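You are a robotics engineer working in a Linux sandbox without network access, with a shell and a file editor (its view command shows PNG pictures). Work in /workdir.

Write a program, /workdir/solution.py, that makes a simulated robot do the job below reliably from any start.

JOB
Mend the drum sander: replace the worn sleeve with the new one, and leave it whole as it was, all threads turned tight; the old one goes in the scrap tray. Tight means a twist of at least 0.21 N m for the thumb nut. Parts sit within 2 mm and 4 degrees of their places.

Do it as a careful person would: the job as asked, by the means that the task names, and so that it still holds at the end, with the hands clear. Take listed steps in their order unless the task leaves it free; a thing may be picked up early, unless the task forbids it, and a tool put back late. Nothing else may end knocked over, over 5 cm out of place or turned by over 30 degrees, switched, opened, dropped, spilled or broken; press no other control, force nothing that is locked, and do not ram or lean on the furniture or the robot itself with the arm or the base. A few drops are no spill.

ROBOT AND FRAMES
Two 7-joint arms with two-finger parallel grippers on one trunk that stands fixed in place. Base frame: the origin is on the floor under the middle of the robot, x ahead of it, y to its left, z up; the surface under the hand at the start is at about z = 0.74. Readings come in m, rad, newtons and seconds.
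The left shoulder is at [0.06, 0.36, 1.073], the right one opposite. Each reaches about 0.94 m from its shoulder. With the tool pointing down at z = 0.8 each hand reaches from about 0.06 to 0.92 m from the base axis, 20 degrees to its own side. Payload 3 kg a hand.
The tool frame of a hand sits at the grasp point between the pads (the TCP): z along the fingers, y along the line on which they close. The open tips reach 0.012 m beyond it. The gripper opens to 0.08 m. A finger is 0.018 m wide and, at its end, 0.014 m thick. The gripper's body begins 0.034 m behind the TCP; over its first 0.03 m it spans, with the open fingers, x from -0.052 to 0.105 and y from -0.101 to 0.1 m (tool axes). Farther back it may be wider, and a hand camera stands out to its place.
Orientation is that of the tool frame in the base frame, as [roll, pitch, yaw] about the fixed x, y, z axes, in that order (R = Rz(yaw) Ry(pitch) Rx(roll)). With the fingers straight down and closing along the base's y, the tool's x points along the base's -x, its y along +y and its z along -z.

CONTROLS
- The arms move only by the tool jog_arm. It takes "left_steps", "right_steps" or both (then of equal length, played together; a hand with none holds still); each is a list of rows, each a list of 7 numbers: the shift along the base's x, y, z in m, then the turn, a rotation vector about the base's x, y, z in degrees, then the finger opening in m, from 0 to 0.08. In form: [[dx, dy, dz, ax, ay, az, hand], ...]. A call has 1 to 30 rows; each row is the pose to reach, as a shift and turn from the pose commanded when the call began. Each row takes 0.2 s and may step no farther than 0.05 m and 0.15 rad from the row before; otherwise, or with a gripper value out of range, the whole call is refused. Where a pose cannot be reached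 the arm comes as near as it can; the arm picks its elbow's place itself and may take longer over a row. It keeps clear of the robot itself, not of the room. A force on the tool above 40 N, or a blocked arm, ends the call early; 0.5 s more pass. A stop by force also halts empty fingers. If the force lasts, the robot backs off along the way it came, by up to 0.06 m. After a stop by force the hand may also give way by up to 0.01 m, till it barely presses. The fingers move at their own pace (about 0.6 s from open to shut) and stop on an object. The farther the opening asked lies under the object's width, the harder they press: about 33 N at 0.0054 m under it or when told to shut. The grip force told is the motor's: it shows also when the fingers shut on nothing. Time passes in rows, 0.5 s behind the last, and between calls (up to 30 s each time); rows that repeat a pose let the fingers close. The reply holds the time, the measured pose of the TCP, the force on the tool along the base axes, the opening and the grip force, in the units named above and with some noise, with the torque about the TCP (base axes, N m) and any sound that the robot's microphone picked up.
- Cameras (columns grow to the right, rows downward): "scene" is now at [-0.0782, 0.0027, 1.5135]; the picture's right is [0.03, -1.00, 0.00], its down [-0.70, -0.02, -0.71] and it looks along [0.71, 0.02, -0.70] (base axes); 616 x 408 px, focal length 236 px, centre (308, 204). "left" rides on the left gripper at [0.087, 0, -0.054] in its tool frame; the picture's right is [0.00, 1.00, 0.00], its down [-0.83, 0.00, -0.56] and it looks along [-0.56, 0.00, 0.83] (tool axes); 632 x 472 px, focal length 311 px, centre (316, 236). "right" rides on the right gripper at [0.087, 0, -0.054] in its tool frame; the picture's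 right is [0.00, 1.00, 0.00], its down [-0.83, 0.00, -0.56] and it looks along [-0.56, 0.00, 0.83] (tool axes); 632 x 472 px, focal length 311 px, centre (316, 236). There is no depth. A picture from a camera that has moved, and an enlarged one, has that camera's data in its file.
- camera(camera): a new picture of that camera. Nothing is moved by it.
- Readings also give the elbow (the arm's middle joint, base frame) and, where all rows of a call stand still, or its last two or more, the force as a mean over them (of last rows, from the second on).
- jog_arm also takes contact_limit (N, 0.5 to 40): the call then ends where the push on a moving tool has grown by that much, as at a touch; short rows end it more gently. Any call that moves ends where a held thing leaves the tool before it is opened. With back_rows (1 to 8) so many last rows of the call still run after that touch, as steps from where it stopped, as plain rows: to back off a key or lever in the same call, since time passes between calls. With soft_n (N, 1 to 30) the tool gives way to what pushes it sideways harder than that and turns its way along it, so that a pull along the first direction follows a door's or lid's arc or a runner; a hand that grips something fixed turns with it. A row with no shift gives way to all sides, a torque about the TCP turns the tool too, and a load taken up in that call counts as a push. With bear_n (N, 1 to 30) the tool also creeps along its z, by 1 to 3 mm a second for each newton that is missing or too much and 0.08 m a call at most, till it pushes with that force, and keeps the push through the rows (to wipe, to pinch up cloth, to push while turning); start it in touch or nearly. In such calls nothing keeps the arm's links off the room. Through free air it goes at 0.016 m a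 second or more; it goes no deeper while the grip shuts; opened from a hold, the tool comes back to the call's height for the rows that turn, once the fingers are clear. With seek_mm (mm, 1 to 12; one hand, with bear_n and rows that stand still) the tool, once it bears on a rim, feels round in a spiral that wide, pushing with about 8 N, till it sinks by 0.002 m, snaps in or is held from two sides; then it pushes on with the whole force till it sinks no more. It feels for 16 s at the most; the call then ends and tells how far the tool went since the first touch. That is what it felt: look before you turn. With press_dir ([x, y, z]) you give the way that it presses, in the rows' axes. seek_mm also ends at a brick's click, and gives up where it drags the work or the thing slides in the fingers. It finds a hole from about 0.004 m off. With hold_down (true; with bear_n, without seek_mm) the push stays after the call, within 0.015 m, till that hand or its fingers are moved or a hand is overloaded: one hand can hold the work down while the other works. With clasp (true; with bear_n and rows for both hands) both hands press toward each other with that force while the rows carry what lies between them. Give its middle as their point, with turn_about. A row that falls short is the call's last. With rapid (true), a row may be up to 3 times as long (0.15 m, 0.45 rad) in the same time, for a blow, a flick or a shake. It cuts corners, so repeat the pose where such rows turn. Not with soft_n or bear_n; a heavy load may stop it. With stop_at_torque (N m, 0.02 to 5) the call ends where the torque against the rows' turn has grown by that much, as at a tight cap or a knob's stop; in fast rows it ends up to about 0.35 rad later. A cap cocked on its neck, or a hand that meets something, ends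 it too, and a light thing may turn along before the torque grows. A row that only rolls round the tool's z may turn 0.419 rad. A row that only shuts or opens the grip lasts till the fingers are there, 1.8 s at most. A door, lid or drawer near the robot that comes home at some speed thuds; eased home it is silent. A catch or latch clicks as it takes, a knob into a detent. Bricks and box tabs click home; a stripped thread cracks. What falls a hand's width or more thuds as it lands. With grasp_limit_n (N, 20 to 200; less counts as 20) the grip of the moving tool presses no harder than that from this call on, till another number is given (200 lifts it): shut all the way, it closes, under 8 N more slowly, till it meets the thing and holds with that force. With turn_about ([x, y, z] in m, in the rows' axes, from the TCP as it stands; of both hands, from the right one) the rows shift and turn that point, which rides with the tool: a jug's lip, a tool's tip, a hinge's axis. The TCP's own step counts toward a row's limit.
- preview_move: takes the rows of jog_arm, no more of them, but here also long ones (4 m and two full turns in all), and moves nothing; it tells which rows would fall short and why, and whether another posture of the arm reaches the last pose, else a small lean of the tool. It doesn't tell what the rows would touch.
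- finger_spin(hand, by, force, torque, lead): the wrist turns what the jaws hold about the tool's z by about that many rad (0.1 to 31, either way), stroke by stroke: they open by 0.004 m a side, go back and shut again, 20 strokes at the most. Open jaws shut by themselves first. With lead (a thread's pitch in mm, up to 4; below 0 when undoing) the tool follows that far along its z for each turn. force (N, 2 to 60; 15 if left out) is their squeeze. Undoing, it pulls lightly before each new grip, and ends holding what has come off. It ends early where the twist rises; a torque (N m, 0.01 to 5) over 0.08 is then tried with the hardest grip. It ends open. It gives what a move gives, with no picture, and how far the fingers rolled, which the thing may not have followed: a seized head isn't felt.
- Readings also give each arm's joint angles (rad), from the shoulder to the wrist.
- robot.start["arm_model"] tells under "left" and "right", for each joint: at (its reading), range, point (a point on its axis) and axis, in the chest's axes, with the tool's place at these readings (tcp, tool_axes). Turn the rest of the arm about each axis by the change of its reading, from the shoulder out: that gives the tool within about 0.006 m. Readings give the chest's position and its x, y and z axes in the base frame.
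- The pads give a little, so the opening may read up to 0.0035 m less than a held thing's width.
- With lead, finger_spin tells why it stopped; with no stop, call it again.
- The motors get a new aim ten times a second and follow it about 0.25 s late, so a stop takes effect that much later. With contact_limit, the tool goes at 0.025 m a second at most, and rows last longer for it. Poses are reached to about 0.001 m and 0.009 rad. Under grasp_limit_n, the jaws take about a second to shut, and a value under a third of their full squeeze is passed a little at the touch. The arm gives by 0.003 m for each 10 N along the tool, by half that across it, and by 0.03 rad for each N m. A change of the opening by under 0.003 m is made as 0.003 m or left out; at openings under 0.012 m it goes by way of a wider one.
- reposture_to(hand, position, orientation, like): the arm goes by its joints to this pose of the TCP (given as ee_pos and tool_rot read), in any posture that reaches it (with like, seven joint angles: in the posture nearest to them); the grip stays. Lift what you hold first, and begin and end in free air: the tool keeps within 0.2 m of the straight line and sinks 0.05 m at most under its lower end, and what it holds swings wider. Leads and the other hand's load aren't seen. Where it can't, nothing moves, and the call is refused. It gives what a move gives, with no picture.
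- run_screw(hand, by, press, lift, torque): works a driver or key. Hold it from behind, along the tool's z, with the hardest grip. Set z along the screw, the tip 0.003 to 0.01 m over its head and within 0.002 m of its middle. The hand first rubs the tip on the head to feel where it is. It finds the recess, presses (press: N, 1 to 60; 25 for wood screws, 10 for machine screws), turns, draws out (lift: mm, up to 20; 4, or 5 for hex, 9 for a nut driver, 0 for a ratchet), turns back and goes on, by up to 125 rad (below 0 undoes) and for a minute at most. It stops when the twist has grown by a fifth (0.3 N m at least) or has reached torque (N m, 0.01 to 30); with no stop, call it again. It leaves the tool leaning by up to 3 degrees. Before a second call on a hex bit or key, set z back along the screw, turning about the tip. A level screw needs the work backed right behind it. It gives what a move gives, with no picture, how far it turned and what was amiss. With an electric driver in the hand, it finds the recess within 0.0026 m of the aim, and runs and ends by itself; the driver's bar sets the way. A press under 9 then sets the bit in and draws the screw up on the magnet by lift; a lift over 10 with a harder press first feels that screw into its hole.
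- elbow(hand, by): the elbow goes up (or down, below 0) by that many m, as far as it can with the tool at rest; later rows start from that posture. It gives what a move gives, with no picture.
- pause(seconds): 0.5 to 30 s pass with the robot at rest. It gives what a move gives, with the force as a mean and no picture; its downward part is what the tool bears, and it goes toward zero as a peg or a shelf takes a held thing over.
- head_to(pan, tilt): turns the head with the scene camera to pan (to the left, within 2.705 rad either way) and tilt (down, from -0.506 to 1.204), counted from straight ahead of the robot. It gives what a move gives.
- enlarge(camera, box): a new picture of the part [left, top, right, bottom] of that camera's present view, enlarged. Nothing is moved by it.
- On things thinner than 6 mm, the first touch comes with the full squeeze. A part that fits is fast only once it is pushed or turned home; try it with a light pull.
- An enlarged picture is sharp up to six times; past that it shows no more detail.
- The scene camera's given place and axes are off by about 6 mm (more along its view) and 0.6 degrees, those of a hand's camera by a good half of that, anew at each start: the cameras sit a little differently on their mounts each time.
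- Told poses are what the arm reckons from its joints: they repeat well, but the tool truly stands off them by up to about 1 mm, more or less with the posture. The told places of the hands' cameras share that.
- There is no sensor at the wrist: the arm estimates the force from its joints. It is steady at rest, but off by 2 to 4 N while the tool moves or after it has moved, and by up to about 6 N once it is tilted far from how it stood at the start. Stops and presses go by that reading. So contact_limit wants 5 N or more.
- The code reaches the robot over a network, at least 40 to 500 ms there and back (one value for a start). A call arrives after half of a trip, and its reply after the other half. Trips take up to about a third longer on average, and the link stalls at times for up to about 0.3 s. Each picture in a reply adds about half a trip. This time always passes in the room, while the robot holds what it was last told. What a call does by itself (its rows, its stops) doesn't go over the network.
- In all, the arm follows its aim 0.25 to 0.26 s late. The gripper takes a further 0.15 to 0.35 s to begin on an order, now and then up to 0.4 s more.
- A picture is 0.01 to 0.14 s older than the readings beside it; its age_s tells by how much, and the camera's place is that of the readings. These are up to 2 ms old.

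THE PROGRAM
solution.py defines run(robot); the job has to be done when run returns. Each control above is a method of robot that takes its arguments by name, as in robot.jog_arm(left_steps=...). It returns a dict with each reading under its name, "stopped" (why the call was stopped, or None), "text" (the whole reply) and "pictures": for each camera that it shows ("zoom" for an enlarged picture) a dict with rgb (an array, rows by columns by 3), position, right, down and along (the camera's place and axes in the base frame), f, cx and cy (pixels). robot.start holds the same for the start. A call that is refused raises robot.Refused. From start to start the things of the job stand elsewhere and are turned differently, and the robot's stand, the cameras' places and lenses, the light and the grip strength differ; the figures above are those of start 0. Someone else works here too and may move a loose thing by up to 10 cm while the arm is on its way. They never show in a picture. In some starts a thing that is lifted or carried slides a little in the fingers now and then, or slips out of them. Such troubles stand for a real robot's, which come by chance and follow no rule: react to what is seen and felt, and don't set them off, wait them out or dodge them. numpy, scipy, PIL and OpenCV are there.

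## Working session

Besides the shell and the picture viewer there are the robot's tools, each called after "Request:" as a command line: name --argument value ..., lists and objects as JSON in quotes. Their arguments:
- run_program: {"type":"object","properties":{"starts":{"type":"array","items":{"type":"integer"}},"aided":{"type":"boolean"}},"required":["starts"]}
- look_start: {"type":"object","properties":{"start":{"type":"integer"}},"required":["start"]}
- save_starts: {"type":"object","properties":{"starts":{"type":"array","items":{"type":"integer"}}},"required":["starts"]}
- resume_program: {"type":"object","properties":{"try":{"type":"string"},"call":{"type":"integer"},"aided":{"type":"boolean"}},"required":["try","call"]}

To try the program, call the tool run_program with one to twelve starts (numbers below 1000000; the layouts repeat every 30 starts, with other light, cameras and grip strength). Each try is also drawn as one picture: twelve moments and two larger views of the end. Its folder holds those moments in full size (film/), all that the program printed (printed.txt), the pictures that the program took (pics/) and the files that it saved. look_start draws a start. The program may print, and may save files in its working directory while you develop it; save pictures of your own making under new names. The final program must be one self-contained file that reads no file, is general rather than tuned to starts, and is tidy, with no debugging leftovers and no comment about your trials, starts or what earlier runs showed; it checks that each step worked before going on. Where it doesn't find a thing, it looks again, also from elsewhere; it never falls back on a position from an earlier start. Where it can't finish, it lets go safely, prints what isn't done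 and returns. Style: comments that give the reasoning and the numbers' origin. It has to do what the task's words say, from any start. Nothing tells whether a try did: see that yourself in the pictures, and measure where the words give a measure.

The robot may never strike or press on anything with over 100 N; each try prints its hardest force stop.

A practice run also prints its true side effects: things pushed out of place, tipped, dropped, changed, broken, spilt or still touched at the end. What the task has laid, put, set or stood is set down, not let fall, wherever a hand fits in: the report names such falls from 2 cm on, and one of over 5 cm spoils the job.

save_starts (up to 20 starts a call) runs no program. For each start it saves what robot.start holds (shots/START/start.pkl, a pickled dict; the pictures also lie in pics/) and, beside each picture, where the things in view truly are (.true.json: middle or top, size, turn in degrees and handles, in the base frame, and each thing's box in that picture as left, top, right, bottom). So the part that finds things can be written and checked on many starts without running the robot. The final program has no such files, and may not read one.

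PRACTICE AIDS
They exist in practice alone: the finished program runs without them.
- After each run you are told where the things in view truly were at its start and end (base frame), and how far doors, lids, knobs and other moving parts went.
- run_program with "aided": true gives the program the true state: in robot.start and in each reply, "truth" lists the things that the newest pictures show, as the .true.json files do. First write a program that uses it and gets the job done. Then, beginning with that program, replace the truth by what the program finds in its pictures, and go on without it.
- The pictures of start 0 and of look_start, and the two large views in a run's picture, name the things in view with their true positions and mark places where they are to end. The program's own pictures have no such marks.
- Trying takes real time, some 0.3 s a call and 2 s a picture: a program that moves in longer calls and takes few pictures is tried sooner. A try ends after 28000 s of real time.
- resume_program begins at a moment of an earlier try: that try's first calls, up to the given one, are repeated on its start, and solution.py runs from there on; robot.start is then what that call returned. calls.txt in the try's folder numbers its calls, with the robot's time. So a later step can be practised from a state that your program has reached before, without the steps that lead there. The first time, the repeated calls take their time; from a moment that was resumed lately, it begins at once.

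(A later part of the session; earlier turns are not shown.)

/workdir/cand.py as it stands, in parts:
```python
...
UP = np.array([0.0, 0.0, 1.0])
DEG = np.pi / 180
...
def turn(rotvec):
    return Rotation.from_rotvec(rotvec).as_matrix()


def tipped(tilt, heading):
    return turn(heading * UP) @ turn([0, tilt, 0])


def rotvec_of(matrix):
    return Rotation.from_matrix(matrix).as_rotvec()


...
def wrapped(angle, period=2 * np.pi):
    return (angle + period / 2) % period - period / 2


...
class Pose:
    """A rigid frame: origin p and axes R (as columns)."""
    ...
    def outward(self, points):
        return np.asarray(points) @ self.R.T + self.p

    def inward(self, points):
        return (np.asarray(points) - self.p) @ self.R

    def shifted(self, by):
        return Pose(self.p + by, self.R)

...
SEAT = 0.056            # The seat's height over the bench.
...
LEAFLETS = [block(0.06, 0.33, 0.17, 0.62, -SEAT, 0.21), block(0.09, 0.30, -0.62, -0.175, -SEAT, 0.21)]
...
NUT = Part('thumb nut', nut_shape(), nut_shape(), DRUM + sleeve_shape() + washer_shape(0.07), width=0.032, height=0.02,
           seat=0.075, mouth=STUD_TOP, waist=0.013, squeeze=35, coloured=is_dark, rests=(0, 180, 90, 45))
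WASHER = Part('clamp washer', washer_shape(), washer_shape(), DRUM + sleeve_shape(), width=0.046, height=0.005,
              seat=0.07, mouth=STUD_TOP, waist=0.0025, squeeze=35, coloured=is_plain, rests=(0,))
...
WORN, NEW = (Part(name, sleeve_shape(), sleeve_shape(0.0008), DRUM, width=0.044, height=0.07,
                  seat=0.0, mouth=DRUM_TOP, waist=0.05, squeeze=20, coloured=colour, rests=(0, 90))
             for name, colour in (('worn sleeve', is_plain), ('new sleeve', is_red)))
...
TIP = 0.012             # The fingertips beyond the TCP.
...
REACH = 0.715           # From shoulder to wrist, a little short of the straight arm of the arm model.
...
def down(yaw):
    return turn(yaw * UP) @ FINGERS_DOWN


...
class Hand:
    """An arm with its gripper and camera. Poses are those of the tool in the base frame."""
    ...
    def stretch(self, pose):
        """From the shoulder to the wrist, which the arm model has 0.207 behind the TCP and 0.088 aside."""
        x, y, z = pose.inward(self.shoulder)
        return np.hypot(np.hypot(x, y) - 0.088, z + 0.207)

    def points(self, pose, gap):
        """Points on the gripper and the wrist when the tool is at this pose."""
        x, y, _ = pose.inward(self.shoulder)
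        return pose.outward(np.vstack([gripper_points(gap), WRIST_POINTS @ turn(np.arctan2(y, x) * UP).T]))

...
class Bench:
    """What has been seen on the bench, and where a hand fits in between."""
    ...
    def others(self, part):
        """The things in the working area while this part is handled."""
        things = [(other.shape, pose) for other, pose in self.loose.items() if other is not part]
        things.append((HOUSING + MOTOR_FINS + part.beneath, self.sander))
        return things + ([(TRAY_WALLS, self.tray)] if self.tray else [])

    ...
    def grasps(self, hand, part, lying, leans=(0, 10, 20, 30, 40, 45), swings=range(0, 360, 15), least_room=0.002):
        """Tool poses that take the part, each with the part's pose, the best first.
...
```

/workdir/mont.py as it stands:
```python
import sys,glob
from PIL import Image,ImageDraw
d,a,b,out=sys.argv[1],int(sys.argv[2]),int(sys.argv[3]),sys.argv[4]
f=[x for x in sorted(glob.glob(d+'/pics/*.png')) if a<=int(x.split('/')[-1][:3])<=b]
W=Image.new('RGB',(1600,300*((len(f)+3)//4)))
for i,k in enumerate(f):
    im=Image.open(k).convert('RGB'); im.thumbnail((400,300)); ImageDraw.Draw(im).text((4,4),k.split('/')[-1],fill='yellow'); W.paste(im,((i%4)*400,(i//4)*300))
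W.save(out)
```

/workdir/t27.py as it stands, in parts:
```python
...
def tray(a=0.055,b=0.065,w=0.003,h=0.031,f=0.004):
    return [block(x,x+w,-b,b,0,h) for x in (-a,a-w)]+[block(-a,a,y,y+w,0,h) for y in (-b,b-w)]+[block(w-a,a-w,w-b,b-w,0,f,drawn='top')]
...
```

View /workdir/runs/051_start621/film.png

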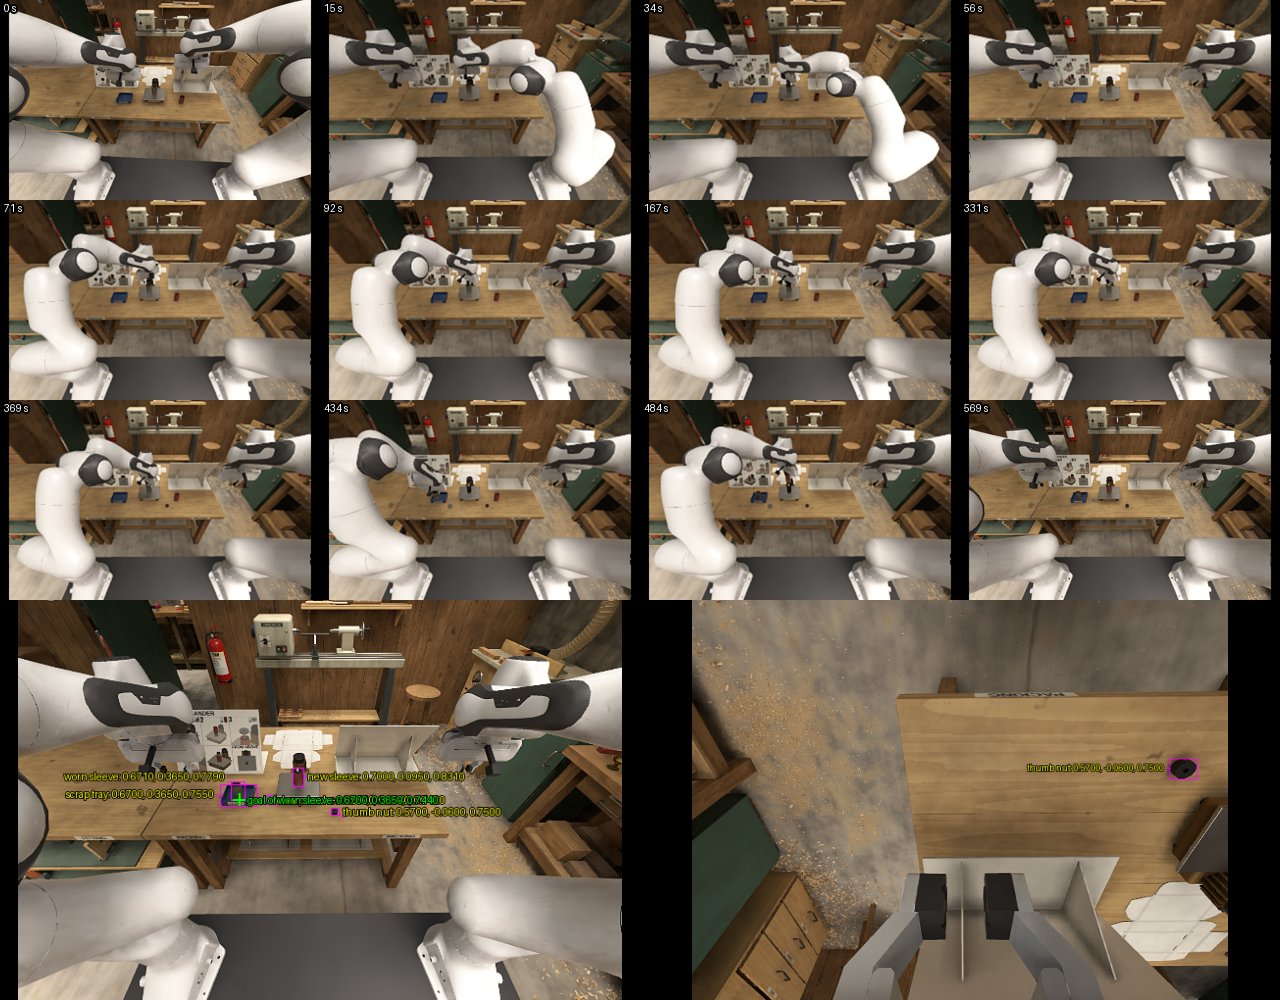

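```bash
cd /workdir && python3 mont.py runs/051_start621 105 200 pics/m621.png; grep -n -A16 "def pick_up" src/job.py; grep -n -A32 "def bare_places" src/bench.py; cat src/devlog.py; cat mkstate.py res.sh; tail -32 runs/051_start621/calls.txt
```

```text
283:    def pick_up(self, part, lying, bound_for):
284-        """Takes a part that lies about, and lifts it; returns the hand that has it."""
285-        def failures(grasp):
286-            return sum(grasp[0].is_near(tool, 0.01, 20 * DEG) for tool in self.failed_grasps)
287-        first = self.nearest_hand(lying.p, bound_for)
288-        for hand in sorted(self.hands, key=lambda hand: hand is not first):
289-            choice = self.first_in_reach(hand, sorted(self.bench.grasps(hand, part, lying), key=failures))
290-            if choice:
291-                break
292-        else:
293-            raise Trouble(f'no hand gets at the {part.name}')
294-        goal, pose = choice
295-        self.failed_grasps.append(goal)     # Till it has worked.
296-        hand.opening = float(min(part.opening(pose, goal), WIDEST))
297-        before = TIP + 0.018 - goal.inward(hull(part.shape, pose))[:, 2].min()
298-        self.travel(hand, goal * Pose(-before * UP))
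299-        view = hand.look(hull(part.shape, pose, 0.01))
219:    def bare_places(self, view, point, hands):
220-        """Places that show bare wood for 45 mm around and that the hands reach.
221-
222-        The best are near the point, roomy, and far from the front edge, over which a fallen part might roll.
223-        """
224-        cell = 0.005
225-        places = grid([0.35, 0.35, 0], cell) + [*self.sander.p[:2], self.z]
226-        side = round(len(places) ** 0.5)
227-        # In logarithms a shadow shifts all three colours alike, while another material changes their ratios.
228-        colour = np.log(sample(view.rgb, view.project(places).reshape(side, side, 2)) + 5)
229-        warmth = colour[..., 0] - colour[..., 2]
230-        change = colour - np.median(colour[warmth >= min(0.3, np.percentile(warmth, 80))], 0)
231-        bare = (np.ptp(change, axis=2) < 0.3) & (np.abs(change[..., 1]) < 0.5)
232-        free = cell * cv2.distanceTransform(cv2.medianBlur(bare.astype(np.uint8), 3), cv2.DIST_L2, 5).ravel()
233-        for part, pose in self.loose.items():
234-            free = np.minimum(free, np.linalg.norm(places - part.middle(pose), axis=1) - 0.03)
235-        forward = (self.sander.p[0] - 0.03 - places[:, 0]).clip(min=0)
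236-        merit = 2 - np.linalg.norm((places - point)[:, :2], axis=1) + 2 * free.clip(max=0.08) - 20 * forward ** 2
237-        merit[(free < 0.045) | (forward > 0.15)] = 0
238-        return [place for place in places[peaks(merit, places, 0.03, 80)]
239-                if all(hand.stretch(Pose(place, down(0))) < REACH - 0.01 for hand in hands)]


def log(hand, r):
    import sys
    h = hand.side
    known = ('clock', 'left_', 'right_', 'chest', 'head', 'right joints', 'left joints')
    extra = [l[:130] for l in r['text'].split('\n') if not l.startswith(known)]
    f = sys._getframe(2); names = []
    while f and len(names) < 3:
        if f.f_code.co_name != 'jog': names.append(f.f_code.co_name)
        f = f.f_back
    lean, yaw = lean_and_yaw(hand.pose.R)
    dbg(f"{r['clock']:.0f} {h[0]} {'<'.join(names)} {r[h+'_ee_pos']} lean {np.round(lean[:2]/DEG,1)} yaw {yaw/DEG:.0f} F {r[h+'_wrist_force']} Mz {r[h+'_moment'][2]} gap {r[h+'_finger_gap']} {r[h+'_grip_force']}", extra or '')


def dbg(*a):
    with open('log.txt', 'a') as f:
        with np.printoptions(precision=4, suppress=True):
            print(f'[{SPY.get("n", 0)}]', *a, file=f)


SPY = {}


class Spy:
    def __init__(self, robot):
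        self._r = robot; self.start = robot.start; self.Refused = robot.Refused
        SPY.setdefault('n', 0)

    def __getattr__(self, name):
        def call(**k):
            dump()
            r = getattr(self._r, name)(**k)
            SPY['n'] += 1
            for t in r.get('truth') or []:
                if 'centre' in t: SPY[t['name']] = t
            return r
        return call


def truth(part, pose):
    t = SPY.get(part.name)
    if not t: return ''
    return f"truth {t['centre']} tilt {t.get('tilt')} err {np.round(1000 * (pose.outward(part.height / 2 * UP) - t['centre']), 1)}"


def dump():
    import pickle
    job = SPY.get('job')
    if job is None or job.bench is None: return
    P = lambda p: p and (p.p.tolist(), p.R.tolist())
    st = dict(n=SPY['n'], step=SPY['step'], sander=P(job.bench.sander), tray=P(job.bench.tray), scene_mount=P(job.scene_mount),
              loose={k.name: P(v) for k, v in job.bench.loose.items()}, active=job.active and job.active.side,
              hands={h.side: (P(h.mount), h.part and h.part.name, P(h.held), job.seat_z.get(h) and float(job.seat_z[h]), P(h.aim), h.opening) for h in job.hands})
    with open('states.txt', 'a') as f: print(repr(st), file=f)


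STATE = None; CLEAR = False


def resumed(job, steps):
    SPY['job'] = job
    st = STATE
    if st is None: return steps
    P = lambda p: p and Pose(*p)
    parts = {p.name: p for p in (NUT, WASHER, WORN, NEW)}
    job.scene_mount = P(st['scene_mount'])
    job.scene = View(job.robot.camera(camera='scene')['pictures']['scene'])
    SPY['n'] += st['n']; SPY['step'] = st['step']
    job.bench = Bench(P(st['sander'])); job.bench.tray = P(st['tray'])
    job.bench.loose = {parts[k]: P(v) for k, v in st['loose'].items()}
    for h in job.hands:
        m, part, held, z, aim, opening = st['hands'][h.side]
        h.mount, h.part, h.held, job.seat_z[h], h.aim, h.opening = P(m), parts.get(part), P(held), z, P(aim) or h.aim, opening
        if h.side == st['active']: job.active = h
    job.open_view = job.look_bench()
    if not job.active.part and CLEAR: job.stand_clear(); job.open_view = job.look_bench()
    steps = steps[[n for n, _ in steps].index(st['step']):]
    return prelude(job, steps)


def prelude(job, steps):
    job.let_go()
    return steps
# mkstate.py RUN CALL STEP ACTIVE: appends a state made from the log of an old run
from t10 import *
run,call,step,active=sys.argv[1:5]
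P=lambda p:(p.p.tolist(),p.R.tolist())
hands={}
for s in ('left','right'):
    p,m=mount(run,s); hands[s]=(P(m),None,None,float(p[2]),None,0.06)
p,_=mount(run,active)
st=dict(n=int(call),step=step,sander=P(Pose(p)),tray=P(Pose(p+[-.03,.27,-.056])),scene_mount=P(Pose()),loose=eval(sys.argv[5]) if len(sys.argv)>5 else {},active=active,hands=hands)
st['loose']={k:P(Pose(v)) for k,v in st['loose'].items()}
print(repr(st),file=open(f'runs/{run}/states.txt','a'))
#!/bin/bash
# res.sh RUN CALL [extra.py]: dev build that resumes with the program's state after that call
cd /workdir; (echo; echo "STATE = $(grep "^{'n': $2," runs/$1/states.txt | head -1)"; [ -n "$3" ] && cat $3) > /tmp/st.py; ./build.sh /tmp/st.py
148 502.5 s jog_arm
149 502.7 s enlarge
150 504.1 s jog_arm
151 507.0 s jog_arm
152 507.1 s enlarge
153 508.2 s preview_move
154 510.1 s jog_arm
155 514.9 s jog_arm
156 515.1 s enlarge
157 517.9 s jog_arm
158 519.9 s jog_arm
159 520.0 s enlarge
160 523.6 s enlarge
161 526.4 s jog_arm
162 526.5 s enlarge
163 531.4 s jog_arm
164 532.5 s jog_arm
165 535.8 s jog_arm
166 535.9 s enlarge
167 540.9 s jog_arm
168 542.1 s jog_arm
169 545.4 s jog_arm
170 545.5 s enlarge
171 550.3 s jog_arm
172 551.5 s jog_arm
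173 554.8 s jog_arm
174 554.9 s enlarge
175 559.7 s jog_arm
176 560.9 s jog_arm
177 564.2 s jog_arm
178 564.4 s enlarge
179 569.2 s jog_arm
```

View /workdir/pics/m621.png

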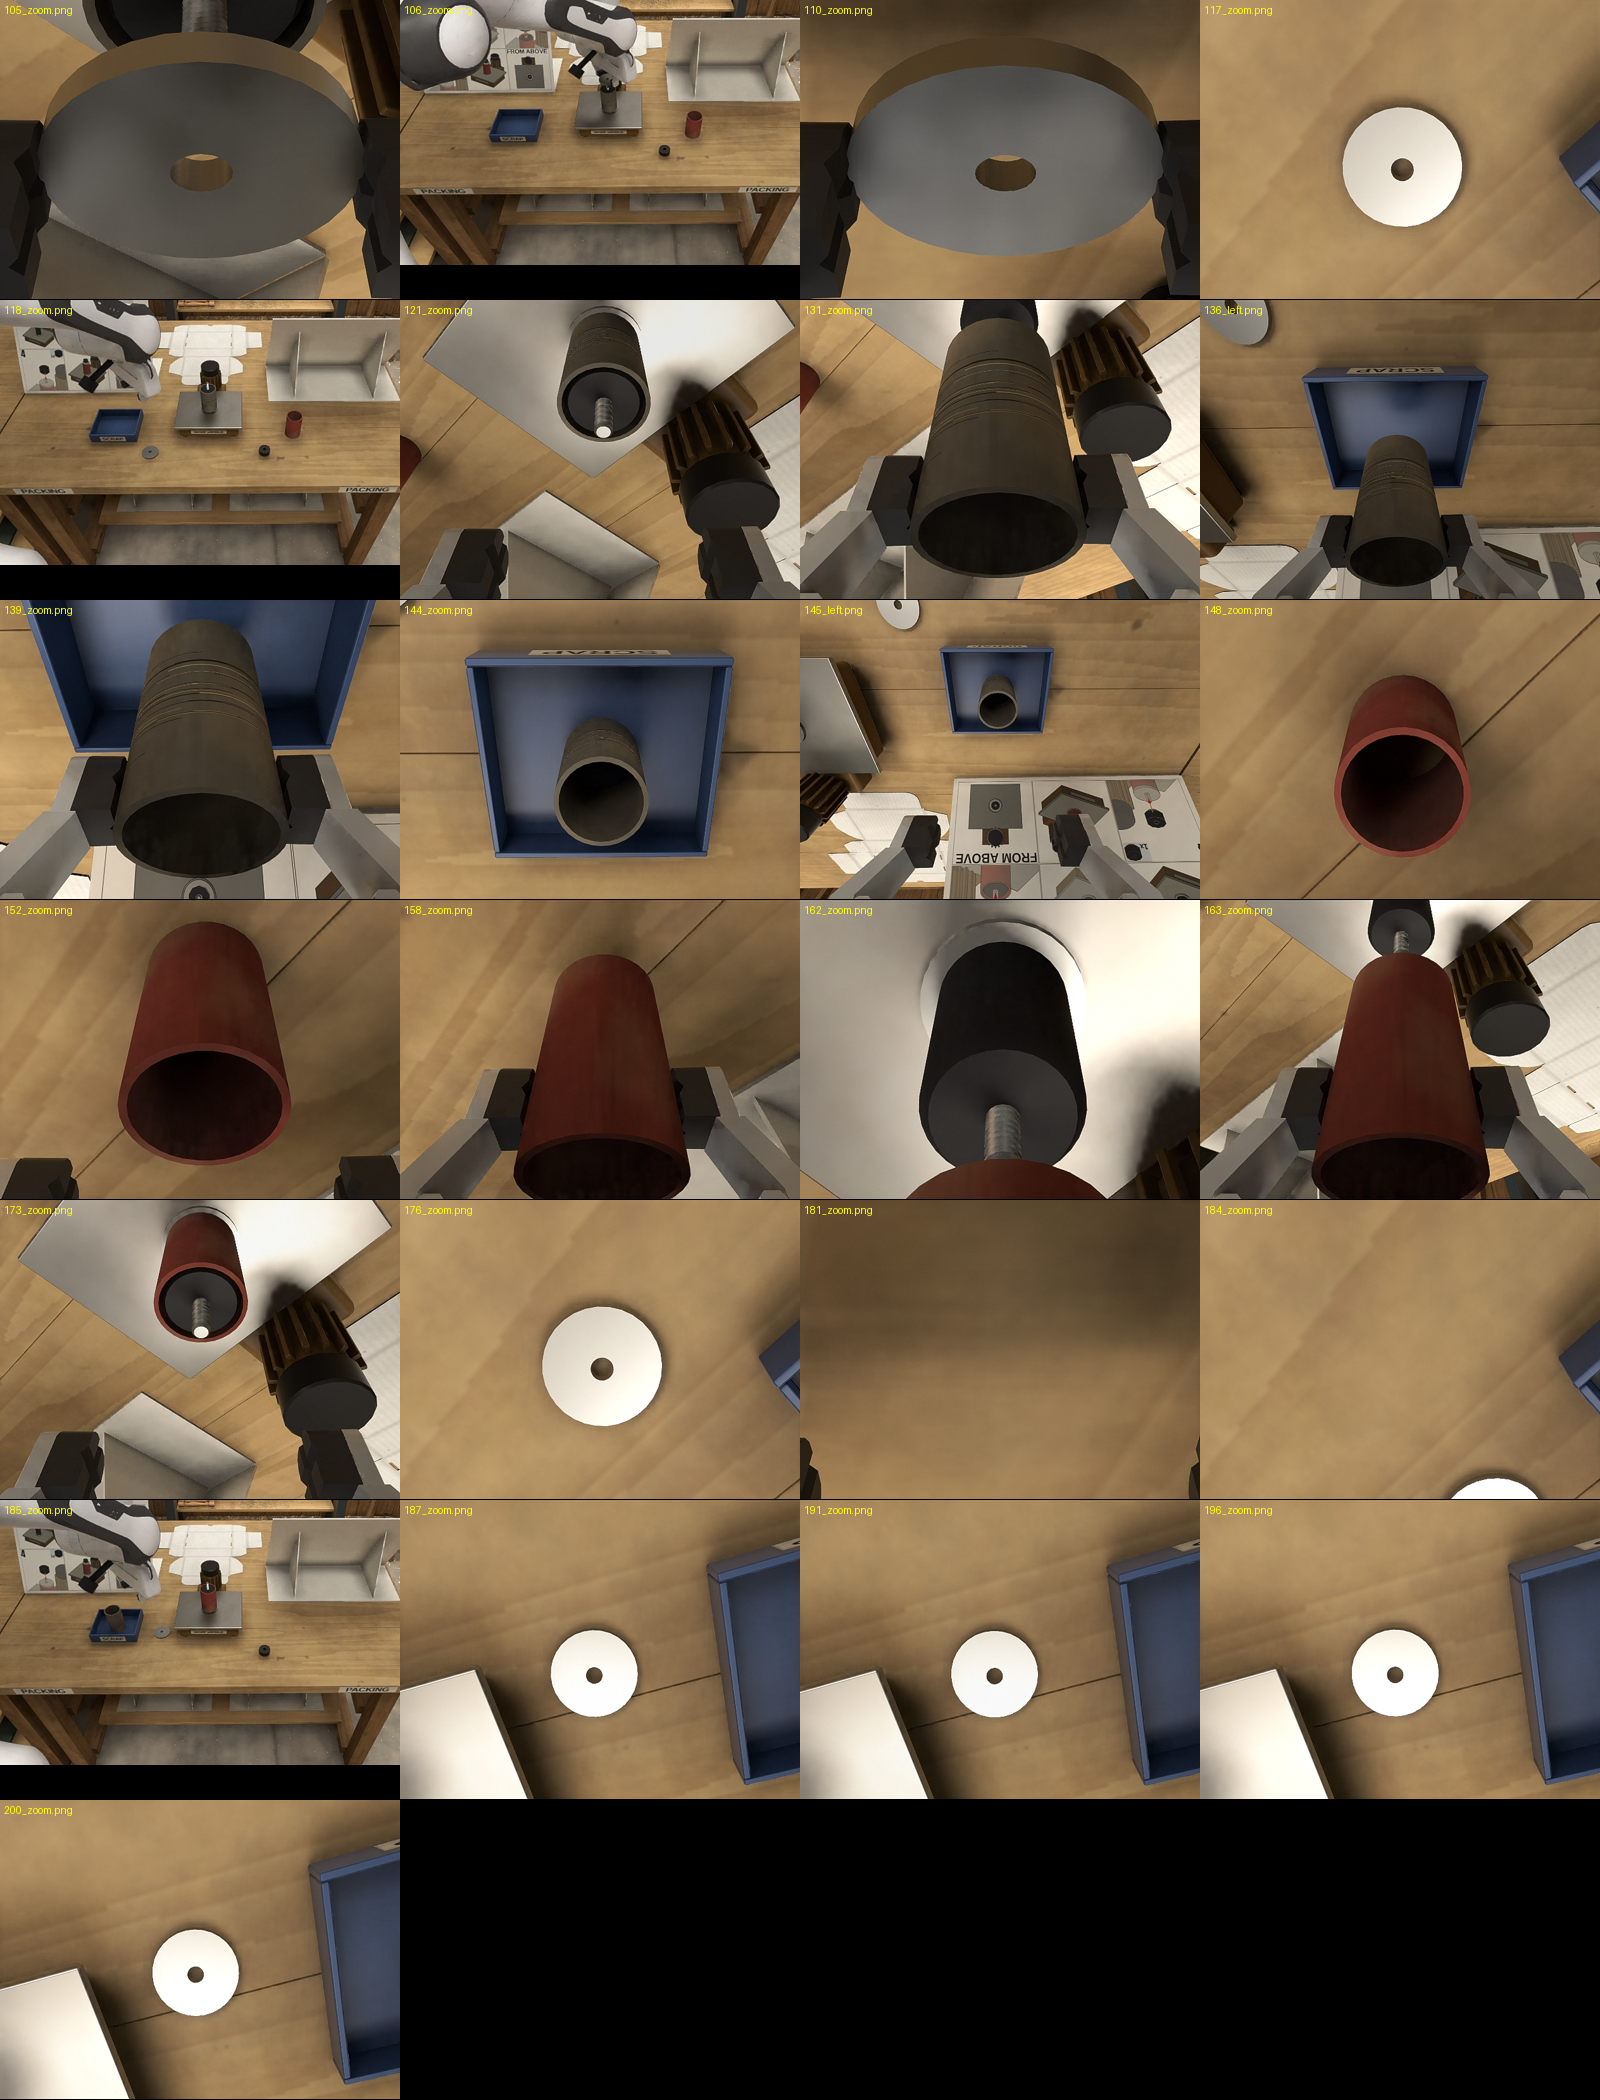

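```bash
cd /workdir && cat > geo.py <<'E'
import numpy as np,sys
from cand import *
CAM=Pose([0.087,0,-0.054],turn(rotvec_of(np.column_stack([[0,1,0],[-0.83,0,-0.56],[-0.56,0,0.83]]))))
def mk(side):
    h=Hand.__new__(Hand); h.side=side; h.inward=1 if side=='right' else -1; h.shoulder=np.array([0.06,-0.36*h.inward,1.073]); h.camera=CAM; h.part=None; h.readings={side+'_finger_gap':0.042}; return h
def bench(x,y,worn=True):
    b=Bench(Pose([x,y,0.796])); b.tray=Pose([x-0.03,y+0.27,0.74])
    if worn: b.loose[WORN]=b.tray.shifted(0.004*UP)
    return b
E
cat > t32.py <<'E'
from geo import *
b=bench(0.7,0.095); p=Pose([0.651,0.234,0.74]); part=WASHER
for side in ('left','right'):
  h=mk(side); res=[]
  for swing,lean,about in product(range(0,360,15),np.radians((0,5,10,15,20,30,40,45)),(0,np.pi)):
    R=tipped(lean,swing*DEG)@down(about); place=p.outward(part.waist*UP)-0.003*R[:,2]; place[2]=0.74+0.0005+TIP*np.cos(lean)+0.009*np.sin(lean)
    tool=Pose(place,R); yaw=60+wrapped(h.inward*(swing*DEG+about)/DEG-60,360)
    pts=h.points(tool,0.06); worst=(0.02,'')
    for i,(shape,pose) in enumerate(b.others(part)+[(LEAFLETS,b.sander)]):
        for j,s in enumerate(shape):
            q=pose.inward(pts); d=(q@s.normals.T-s.limits).max(1)
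            if d.min()<worst[0]: worst=(d.min(),f'{["worn","sander","tray","leaf"][i]}{j} at {tool.inward(pts[d.argmin()]).round(3)}')
    res.append((round(worst[0],4),swing,round(lean/DEG),round(yaw),round(h.stretch(tool),3),worst[1]))
  print(side); [print('  ',*r) for r in sorted(res,reverse=True)[:16]]
E
python3 t32.py
cat > t33.py <<'E'
from geo import *
import time
part={'w':WASHER,'n':NUT,'s':NEW}[sys.argv[1]]
b=bench(float(sys.argv[2]),float(sys.argv[3])); H=[mk('left'),mk('right')]
print(part.name,b.sander.p)
for x in np.arange(0.12,-0.17,-0.02):
    row=''
    for y in np.arange(0.40,-0.25,-0.02):
        p=b.sander.p+[x,y,-SEAT]; r=part.width/2
        if (abs(x)<0.07+r and abs(y)<0.085+r) or np.hypot(x-0.103,y)<0.033+r or (abs(x+0.03)<0.055+r and abs(y-0.27)<0.065+r): row+='#'; continue
        hs=H if p[1]>0 else H[::-1]
        ok=any(any(h.stretch(t)<REACH for t,_ in b.grasps(h,part,Pose(p),[l])) for l in (0,20,40,10,30,45) for h in hs)
        row+='.' if ok else 'X'
    print('%5.2f'%x,row,flush=True)
E
(timeout 560 python3 t33.py w 0.7 0.095 > /tmp/a0.txt 2>&1 & timeout 560 python3 t33.py n 0.7 -0.055 > /tmp/a1.txt 2>&1; wait); cat /tmp/a0.txt /tmp/a1.txt
```

```text
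left
   0.0066 90 15 -90 0.522 sander0 at [ 0.048 -0.03  -0.032]
   0.0043 90 20 -90 0.521 tray0 at [-0.052  0.031 -0.041]
   0.0027 90 10 -90 0.523 sander0 at [ 0.048 -0.03  -0.032]
   0.0016 105 10 -105 0.515 sander0 at [ 0.04   0.04  -0.032]
   0.0012 270 0 90 0.529 sander0 at [-0.052 -0.031 -0.041]
   0.0012 90 0 90 0.529 sander0 at [-0.052 -0.031 -0.041]
   0.0009 120 15 -120 0.5 tray2 at [-0.052 -0.031 -0.032]
   0.0009 105 15 -105 0.51 tray1 at [-0.052 -0.092 -0.032]
   0.0004 105 10 75 0.515 tray0 at [ 0.081 -0.013 -0.032]
   -0.0005 120 10 60 0.509 sander0 at [-0.035 -0.048 -0.032]
   -0.0006 150 40 30 0.457 tray2 at [ 0.04   0.048 -0.032]
   -0.0007 150 20 30 0.478 sander0 at [-0.019 -0.066 -0.032]
   -0.0008 150 30 210 0.463 tray0 at [-0.052 -0.048 -0.041]
   -0.0008 105 20 -105 0.506 tray2 at [-0.044 -0.066 -0.032]
   -0.0009 120 20 60 0.493 tray2 at [ 0.056  0.021 -0.032]
   -0.0009 120 20 -120 0.493 tray2 at [-0.052 -0.031 -0.032]
right
   0.0066 90 15 90 0.797 sander0 at [ 0.048 -0.03  -0.032]
   0.0043 90 20 90 0.812 tray0 at [-0.052  0.031 -0.041]
   0.0027 90 10 90 0.784 sander0 at [ 0.048 -0.03  -0.032]
   0.0016 105 10 105 0.777 sander0 at [ 0.04   0.04  -0.032]
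   0.0012 270 0 -90 0.758 sander0 at [-0.052 -0.031 -0.041]
   0.0012 90 0 -90 0.758 sander0 at [-0.052 -0.031 -0.041]
   0.0009 120 15 120 0.774 tray2 at [-0.052 -0.031 -0.032]
   0.0009 105 15 105 0.787 tray1 at [-0.052 -0.092 -0.032]
   0.0004 105 10 -75 0.777 tray0 at [ 0.081 -0.013 -0.032]
   -0.0005 120 10 -60 0.768 sander0 at [-0.035 -0.048 -0.032]
   -0.0006 150 40 -30 0.743 tray2 at [ 0.04   0.048 -0.032]
   -0.0007 150 20 -30 0.746 sander0 at [-0.019 -0.066 -0.032]
   -0.0008 150 30 150 0.743 tray0 at [-0.052 -0.048 -0.041]
   -0.0008 105 20 105 0.797 tray2 at [-0.044 -0.066 -0.032]
   -0.0009 120 20 120 0.78 tray2 at [-0.052 -0.031 -0.032]
   -0.0009 120 20 -60 0.78 tray2 at [ 0.056  0.021 -0.032]
clamp washer [0.7   0.095 0.796]
 0.12 XXXXXXXXXXXXXXXXXX#####XXXXXXXXXX
 0.10 XXXXXXXXXXXXXXXXXX#####XXXXXXXXXX
 0.08 XXXXXXXXXXXXXXX###########XXXXXXX
 0.06 XXXXXXXXXXXXXXX###########XXXXXXX
 0.04 XXX########XXXX###########XXXX...
 0.02 XXX########XXXX###########XXX....
-0.00 .XX########XXXX###########XX.....
-0.02 .XX########XXXX###########.......
-0.04 .XX########XXXX###########.......
-0.06 ...########..XX###########.......
-0.08 ...########....###########.......
-0.10 ...########......................
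-0.12 .................................
-0.14 .................................
-0.16 .................................
thumb nut [ 0.7   -0.055  0.796]
 0.12 XXXXXXXXXXXXXXXXXX#####XXXXXXXXXX
 0.10 XXXXXXXXXXXXXXXXXX#####XXXXXXXXXX
 0.08 XXXXXXXXXXXXXXX###########XXXXXXX
 0.06 XXXXXXXXXXXXXXX###########XXXXXXX
 0.04 XXX########XXXX###########XXXX...
 0.02 .XX########XXXX###########XXXX...
-0.00 .XX########XXXX###########.XX....
-0.02 .XX########XXXX###########.......
-0.04 ..X########XX..###########.......
-0.06 ...########....###########.......
-0.08 ...########....###########.......
-0.10 ...########......................
-0.12 .................................
-0.14 .................................
```

```bash
cd /workdir && ls && wc -l src/*.py && cat build.sh res.sh && cat src/bench.py
```

```text
bare_thumb.png
build.sh
cand.py
dev.py
devhead.py
e1.py
ed.py
ev.sh
final_043.py
final_049.py
final_050.py
final_051.py
geo.py
last.py
marg.py
mkstate.py
mont.py
pics
res.sh
runs
sheet.py
shots
solution.py
spins.py
src
src_v1
start0
t1.py
t10.py
t11.py
t12.py
t13.py
t14.py
t15.py
t16.py
t17.py
t18.py
t19.py
t2.py
t20.py
t21.py
t22.py
t23.py
t23b.py
t24.py
t25.py
t26.py
t27.py
t28.py
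t29.py
t3.py
t30.py
t31.py
t32.py
t33.py
t4.py
t5.py
t6.py
t7.py
t8.py
t9.py
x_drop.py
x_inv.py
x_tq.py
x_tq2.py
  239 src/bench.py
   84 src/devlog.py
  273 src/hand.py
  596 src/job.py
  131 src/parts.py
  335 src/vision.py
 1658 total
#!/bin/bash
cd /workdir
if [ "$1" = final ]; then cat src/vision.py src/parts.py src/hand.py src/bench.py src/job.py | grep -v '#DEV' > solution.py
else cat src/vision.py src/parts.py src/hand.py src/bench.py src/job.py src/devlog.py $1 > solution.py; fi
python -c "import ast;ast.parse(open('solution.py').read())"
#!/bin/bash
# res.sh RUN CALL [extra.py]: dev build that resumes with the program's state after that call
cd /workdir; (echo; echo "STATE = $(grep "^{'n': $2," runs/$1/states.txt | head -1)"; [ -n "$3" ] && cat $3) > /tmp/st.py; ./build.sh /tmp/st.py


# ---------------------------------------------------------------- What stands where

class Bench:
    """What has been seen on the bench, and where a hand fits in between."""

    def __init__(self, sander):
        self.sander = sander
        self.tray = None
        self.loose = {}     # The poses of the parts that lie on the bench.

    @property
    def z(self):
        return self.sander.p[2] - SEAT

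    @property
    def clear_z(self):
        """Where the fingertips pass 2 cm over the tallest that can be there: a sleeve on top of the drum."""
        return self.sander.p[2] + DRUM_TOP + NEW.height + TIP + 0.02

    @property
    def area(self):
        """The middle and half sizes of the working area, which begins at the bench's edge 0.24 before the spindle."""
        return self.sander.p - [0.015, 0, SEAT], [0.22, 0.58]

    def in_tray(self, points):
        return self.tray is not None and np.all(np.abs(self.tray.inward(points)[..., :2]) < [0.051, 0.061], -1)

    def level(self, part, points):
        """The height of what the part would lie on under each point."""
        x, y, _ = self.sander.inward(points).T
        z = np.where((np.abs(x) < 0.08) & (np.abs(y) < 0.095), TABLE_TOP, -SEAT)
        z = np.where(np.hypot(x, y) < 0.022, max(part.seat, DRUM_TOP), z)
        return self.sander.p[2] + z + TRAY_FLOOR * self.in_tray(points)

    def others(self, part):
        """The things in the working area while this part is handled."""
        things = [(other.shape, pose) for other, pose in self.loose.items() if other is not part]
        things.append((HOUSING + MOTOR_FINS + part.beneath, self.sander))
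        return things + ([(TRAY_WALLS, self.tray)] if self.tray else [])

    def room(self, hand, tool, part, floor, opening=None):
        """How far the open hand keeps from all that rises over the floor; below 0 where it meets anything."""
        points = hand.points(tool, opening or part.width + SPARE)
        if points[:, 2].min() < self.z - 0.001:
            return -1.0
        room = 0.02     # More than this is no safer.
        for shape, pose in self.others(part) + [(LEAFLETS, self.sander)]:
            inside = pose.inward(points)
            for solid in shape:
                distance = solid.distance(inside, 0.02)
                if distance < -0.001 or (distance < room and hull([solid], pose)[:, 2].max() > floor + 0.002):
                    room = min(room, distance)
        return room

    def passes_leaflets(self, hand, way):
        swept = np.vstack([hand.points(Pose([*pose.p[:2], self.z], pose.R), 0.06) for pose in way])
        return all(leaflet.distance(self.sander.inward(swept), 0.01) > 0.003 for leaflet in LEAFLETS)

    def low_way(self, hand, way):
        """The way, raised to pass 12 mm over all things but no higher, since a part that falls far rolls far."""
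        way = [hand.aim] + way
        load = hull(hand.part.shape, hand.held, hand.part.height / 5)   # A long part can slide and still be held.
        solids = [hull([solid], pose, 0.012) for shape, pose in self.others(hand.part) for solid in shape]
        heights = []
        for pose in way:
            points = np.vstack([hand.points(pose, hand.part.width), pose.outward(load)])
            floor = np.full(len(points), self.z + 0.012)
            for corners in solids:
                over = np.all((points > corners.min(0))[:, :2] & (points < corners.max(0))[:, :2], 1)
                floor[over] = floor[over].clip(min=corners[:, 2].max())
            heights.append(pose.p[2] + np.max(floor - points[:, 2]))
        # It is up one row early and down one row late, and does not dip in between.
        heights = maximum_filter1d(heights, 3)
        heights[[0, -1]] = np.maximum(heights[[0, -1]], [way[0].p[2], way[-1].p[2]])
        heights = np.minimum(np.maximum.accumulate(heights), np.maximum.accumulate(heights[::-1])[::-1])
        poses = [hand.aim]
        for pose, z in zip(way, heights):
            last = poses[-1]
            stair = last if z > last.p[2] else pose
            levels = np.linspace(last.p[2], z, int(abs(z - last.p[2]) / STRIKE_SAFE) + 2)[1:-1]
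            poses += [Pose([*stair.p[:2], level], stair.R) for level in levels] + [Pose([*pose.p[:2], z], pose.R)]
        return poses[1:]

    def viewpoint(self, hand, part, point, used):
        """The upright hand over the point, turned so that it has room, a free view, and not one of those used."""
        if hand.part:   # It stays low with its load, and has to see past that to the whole width of the tray.
            z, half, backs = point[2] + hand.held.p[2] + 0.03, 0.06, (0, 0.025, 0.1)
        else:
            z, half, backs = self.clear_z, part.width / 2, (0, 0.1)
        around = point + grid([half, half, 0], half / 10)

        def merit(tool):
            load = [(hand.part.shape, tool * hand.held), (finger_screens(hand.gap), tool)] if hand.part else []
            blocked = hidden(around, (tool * hand.camera).p, self.others(part) + load).mean()
            stale = any(tool.is_near(other, 0.15, 70 * DEG) for other in used)
            return self.room(hand, tool, part, self.z) - 0.015 * max(blocked, 0.5 * stale)
        return max((hand.within_reach(Pose([*point[:2], z], hand.upright(yaw)) * Pose([back, 0, 0]))
                    for back in backs for yaw in YAWS), key=merit)

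    def grasps(self, hand, part, lying, leans=(0, 10, 20, 30, 40, 45), swings=range(0, 360, 15), least_room=0.002):
        """Tool poses that take the part, each with the part's pose, the best first.

        The best hand closes across the part's axis and leans toward its upper end, so that leaning the
        other way will right it. Any other pinch only serves to get it out of a corner.
        """
        floor, found = hull(part.shape, lying)[:, 2].min(), []
        # Off the nut's waist, upward or toward the lean, the hand gets at it close beside the sander's table.
        offsets = [(0, 0), (0, 0.006), (0.008, 0)] if part is NUT else [(0, 0)]
        for pose, swing, lean, about, (out, lift) in product(part.ends_up(lying), swings, np.radians(leans),
                                                             (0, np.pi), offsets):
            axis = pose.R[:, 2]
            heading = np.arctan2(axis[1], axis[0]) + swing * DEG
            R = tipped(lean, heading) @ down(about)
            rough = abs(R[:, 1] @ axis) > 0.12
            # The middle of the pads lies 3 mm beyond the TCP; their lowest corner stays 0.5 mm off the floor.
            place = (part.middle(pose) if rough else pose.outward(part.waist * UP)) - 0.003 * R[:, 2]
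            place[2] = max(place[2], floor + 0.0005 + TIP * np.cos(lean) + 0.009 * np.sin(lean)) + lift
            tool = Pose(place + out * tipped(0, heading)[:, 0], R)
            opening = round(part.opening(pose, tool), 3)
            yaw = 60 + wrapped(hand.inward * (heading + about) / DEG - 60, 360)
            if opening < WIDEST + 0.007 and min(YAWS) - 1 < yaw < max(YAWS) + 1:
                room = min(self.room(hand, tool * Pose(-back * UP), part, floor, min(opening, WIDEST))
                           for back in (0, 0.04))
                if room > least_room:
                    # 5 degrees askew in the fingers weigh as much as 9 mm less room; the yaw only breaks ties.
                    cost = angle_between(axis, -R[:, 2]) - 10 * room + 30 * (out + lift) + abs(yaw - WORK_YAW) / 2000
                    found.append(((rough, cost), tool, pose))
        return [(tool, pose) for _, tool, pose in sorted(found, key=lambda grasp: grasp[0])]

    def landings(self, hand, places):
        """Tool poses that set the held part down at one of the places, each with the part's pose.

        Upright comes first, then tilts from which the part settles upright by itself; by their sizes the
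        sleeves topple at 32 degrees and the nut at 37. Failing that it is laid on its side, such that a
        leaning hand can take it again, or else as it was taken.
        """
        part, grip = hand.part, hand.held.inverse()
        tilts = (0, 10, -10, 20, -20, 26, -26, 90, -90, 100, -100, 110, -110, 115, -115) if hand.holds_across() else ()
        as_taken = turn(-lean_and_yaw(hand.aim.R)[1] * UP) @ hand.aim.R @ hand.held.R
        for R, on_side in [(tipped(tilt * DEG, 0), abs(tilt) > 45) for tilt in tilts] + [(as_taken, False)]:
            tool = part.resting(R) * grip
            hover = max(0, -hand.points(tool, part.width)[:, 2].min())     # The fingertips may arrive first.
            if angle_between(tool.R[:, 2], -UP) > 52 * DEG or hover > 0.008:
                continue
            for place, yaw in product(places, YAWS):
                pose = part.resting(turn(yaw * DEG * hand.inward * UP) @ R).shifted(place + hover * UP)
                if hand.stretch(pose * grip) > REACH - 0.01 or self.room(hand, pose * grip, part, place[2]) < 0.012:
                    continue
                if not on_side or self.grasps(hand, part, pose, [45], [0], 0.015):
                    yield pose * grip, pose

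    def search(self, part, view, middle, spread, step, tilts):
        """The poses in which the view seems to show the part lying about, with their matches, the best first."""
        view.screens += self.others(part)
        places = middle + grid([*spread, 0], step)
        places[:, 2] = self.level(part, places)
        for other in self.loose.keys() - {part}:
            places = places[np.linalg.norm((places - other.middle(self.loose[other]))[:, :2], axis=1) > 0.015]
        pixels = view.project(places + min(part.height, part.width) / 2 * UP)
        patch = int(np.clip(0.7 * part.width / view.pixel_size(middle), 3, 200))
        tint = cv2.blur(part.coloured(view.rgb).astype(np.float32), (patch, patch))
        columns, rows = pixels.clip(0, view.size - 1).astype(int).T
        places = places[view.covers(pixels) & (tint[rows, columns] > 0.4)]
        # The leaflets count here too, because they bear pictures of the parts.
        places = places[~hidden(places + 0.015 * UP, view.frame.p, view.screens + [(LEAFLETS, self.sander)])]
        if not len(places):
            return []
        # Which edges show depends on the line of sight, so the outline is drawn anew every 12 cm.
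        tiles = (places - places.min(0))[:, :2] // 0.12 @ [1, 100]
        found = []
        for tilt in tilts:
            # At any other tilt than those of rest it would have to lean on something, which takes more to believe.
            doubt = min(0.1, *(abs(tilt - rest) / 150 for rest in part.rests))
            if doubt and any(match > SURE for _, match in found):
                break
            yaws = range(0, 360, 15) if tilt % 180 else (0, 12, 24) if part.sided else (0,)
            guesses = [part.resting(tipped(tilt * DEG, yaw * DEG)) for yaw in yaws]
            scores = np.zeros((len(guesses), len(places)))
            for (row, guess), tile in product(enumerate(guesses), np.unique(tiles)):
                near = places[tiles == tile]
                scores[row, tiles == tile] = sweep(part.shape, guess.shifted(near.mean(0)), view, near - near.mean(0),
                                                   step, all_round=True)
            lift, rock = (0.002, 0.1) if tilt % 180 else (0.0005, 0.003)
            slack = [0.005, 0.005, lift, rock, rock, 1.0 if part.sided else 1e-6]
            for i in peaks(scores.max(0), places, 0.01, 5):
                pose, _ = fit(part.shape, guesses[scores[:, i].argmax()].shifted(places[i]), [view], slack, reach=0.004)
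                pose, match = locate(part.shape, part.spins(pose), view, [step, step, 0], slack,
                                     step=step / 2, count=1, all_round=True)
                found.append((pose, match - doubt))
        found.sort(key=lambda result: -result[1])
        dbg('search', part.name, [(part.middle(p).round(3).tolist(), round(angle_between(p.R[:, 2], UP) / DEG), round(m, 2)) for p, m in found[:3]], found and truth(part, found[0][0]))  #DEV
        best = []
        for pose, match in found:
            if match > GOOD and all(np.linalg.norm(part.middle(pose) - part.middle(p)) > 0.02 for p, _ in best):
                best.append((pose, match))
        return best

    def find_tray(self, view):
        """Looks for the tray at the largest blue patches of the view; tells whether it is there."""
        _, labels, stats, _ = cv2.connectedComponentsWithStats(is_blue(view.rgb).astype(np.uint8))
        for label in 1 + np.argsort(-stats[1:, cv2.CC_STAT_AREA])[:3]:
            middle = np.median(view.on_level(np.argwhere(labels == label)[:, ::-1], self.z + 0.015), 0)
            guesses = [Pose([*middle[:2], self.z], turn(yaw * DEG * UP)) for yaw in range(-90, 90, 6)]
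            slack = [0.01, 0.01, 0.002, 1e-3, 1e-3, 0.2]
            rough, _ = locate(TRAY, guesses, view, [0.06, 0.06, 0], slack, step=0.004)
            # A finer search tells the walls' inner edges from the outer ones, and the long sides from the short.
            # At this range a camera misjudges heights by up to 4 mm, so the bench's felt height is what is kept.
            fits = [locate(TRAY, [Pose([*rough.p[:2], self.z], rough.R @ turn(yaw * DEG * UP))], view,
                           [0.02, 0.02, 0.004], slack, step=0.002, count=8) for yaw in (0, 90)]
            pose, match = max(fits, key=lambda result: result[1])
            dbg('tray', pose.p, rotvec_of(pose.R)[2] / DEG, round(match, 2))  #DEV
            if match > GOOD:
                self.tray = Pose([*pose.p[:2], self.z], pose.R)
                return True
        return False

    def bare_places(self, view, point, hands):
        """Places that show bare wood for 45 mm around and that the hands reach.

        The best are near the point, roomy, and far from the front edge, over which a fallen part might roll.
        """
        cell = 0.005
        places = grid([0.35, 0.35, 0], cell) + [*self.sander.p[:2], self.z]
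        side = round(len(places) ** 0.5)
        # In logarithms a shadow shifts all three colours alike, while another material changes their ratios.
        colour = np.log(sample(view.rgb, view.project(places).reshape(side, side, 2)) + 5)
        warmth = colour[..., 0] - colour[..., 2]
        change = colour - np.median(colour[warmth >= min(0.3, np.percentile(warmth, 80))], 0)
        bare = (np.ptp(change, axis=2) < 0.3) & (np.abs(change[..., 1]) < 0.5)
        free = cell * cv2.distanceTransform(cv2.medianBlur(bare.astype(np.uint8), 3), cv2.DIST_L2, 5).ravel()
        for part, pose in self.loose.items():
            free = np.minimum(free, np.linalg.norm(places - part.middle(pose), axis=1) - 0.03)
        forward = (self.sander.p[0] - 0.03 - places[:, 0]).clip(min=0)
        merit = 2 - np.linalg.norm((places - point)[:, :2], axis=1) + 2 * free.clip(max=0.08) - 20 * forward ** 2
        merit[(free < 0.045) | (forward > 0.15)] = 0
        return [place for place in places[peaks(merit, places, 0.03, 80)]
                if all(hand.stretch(Pose(place, down(0))) < REACH - 0.01 for hand in hands)]
```

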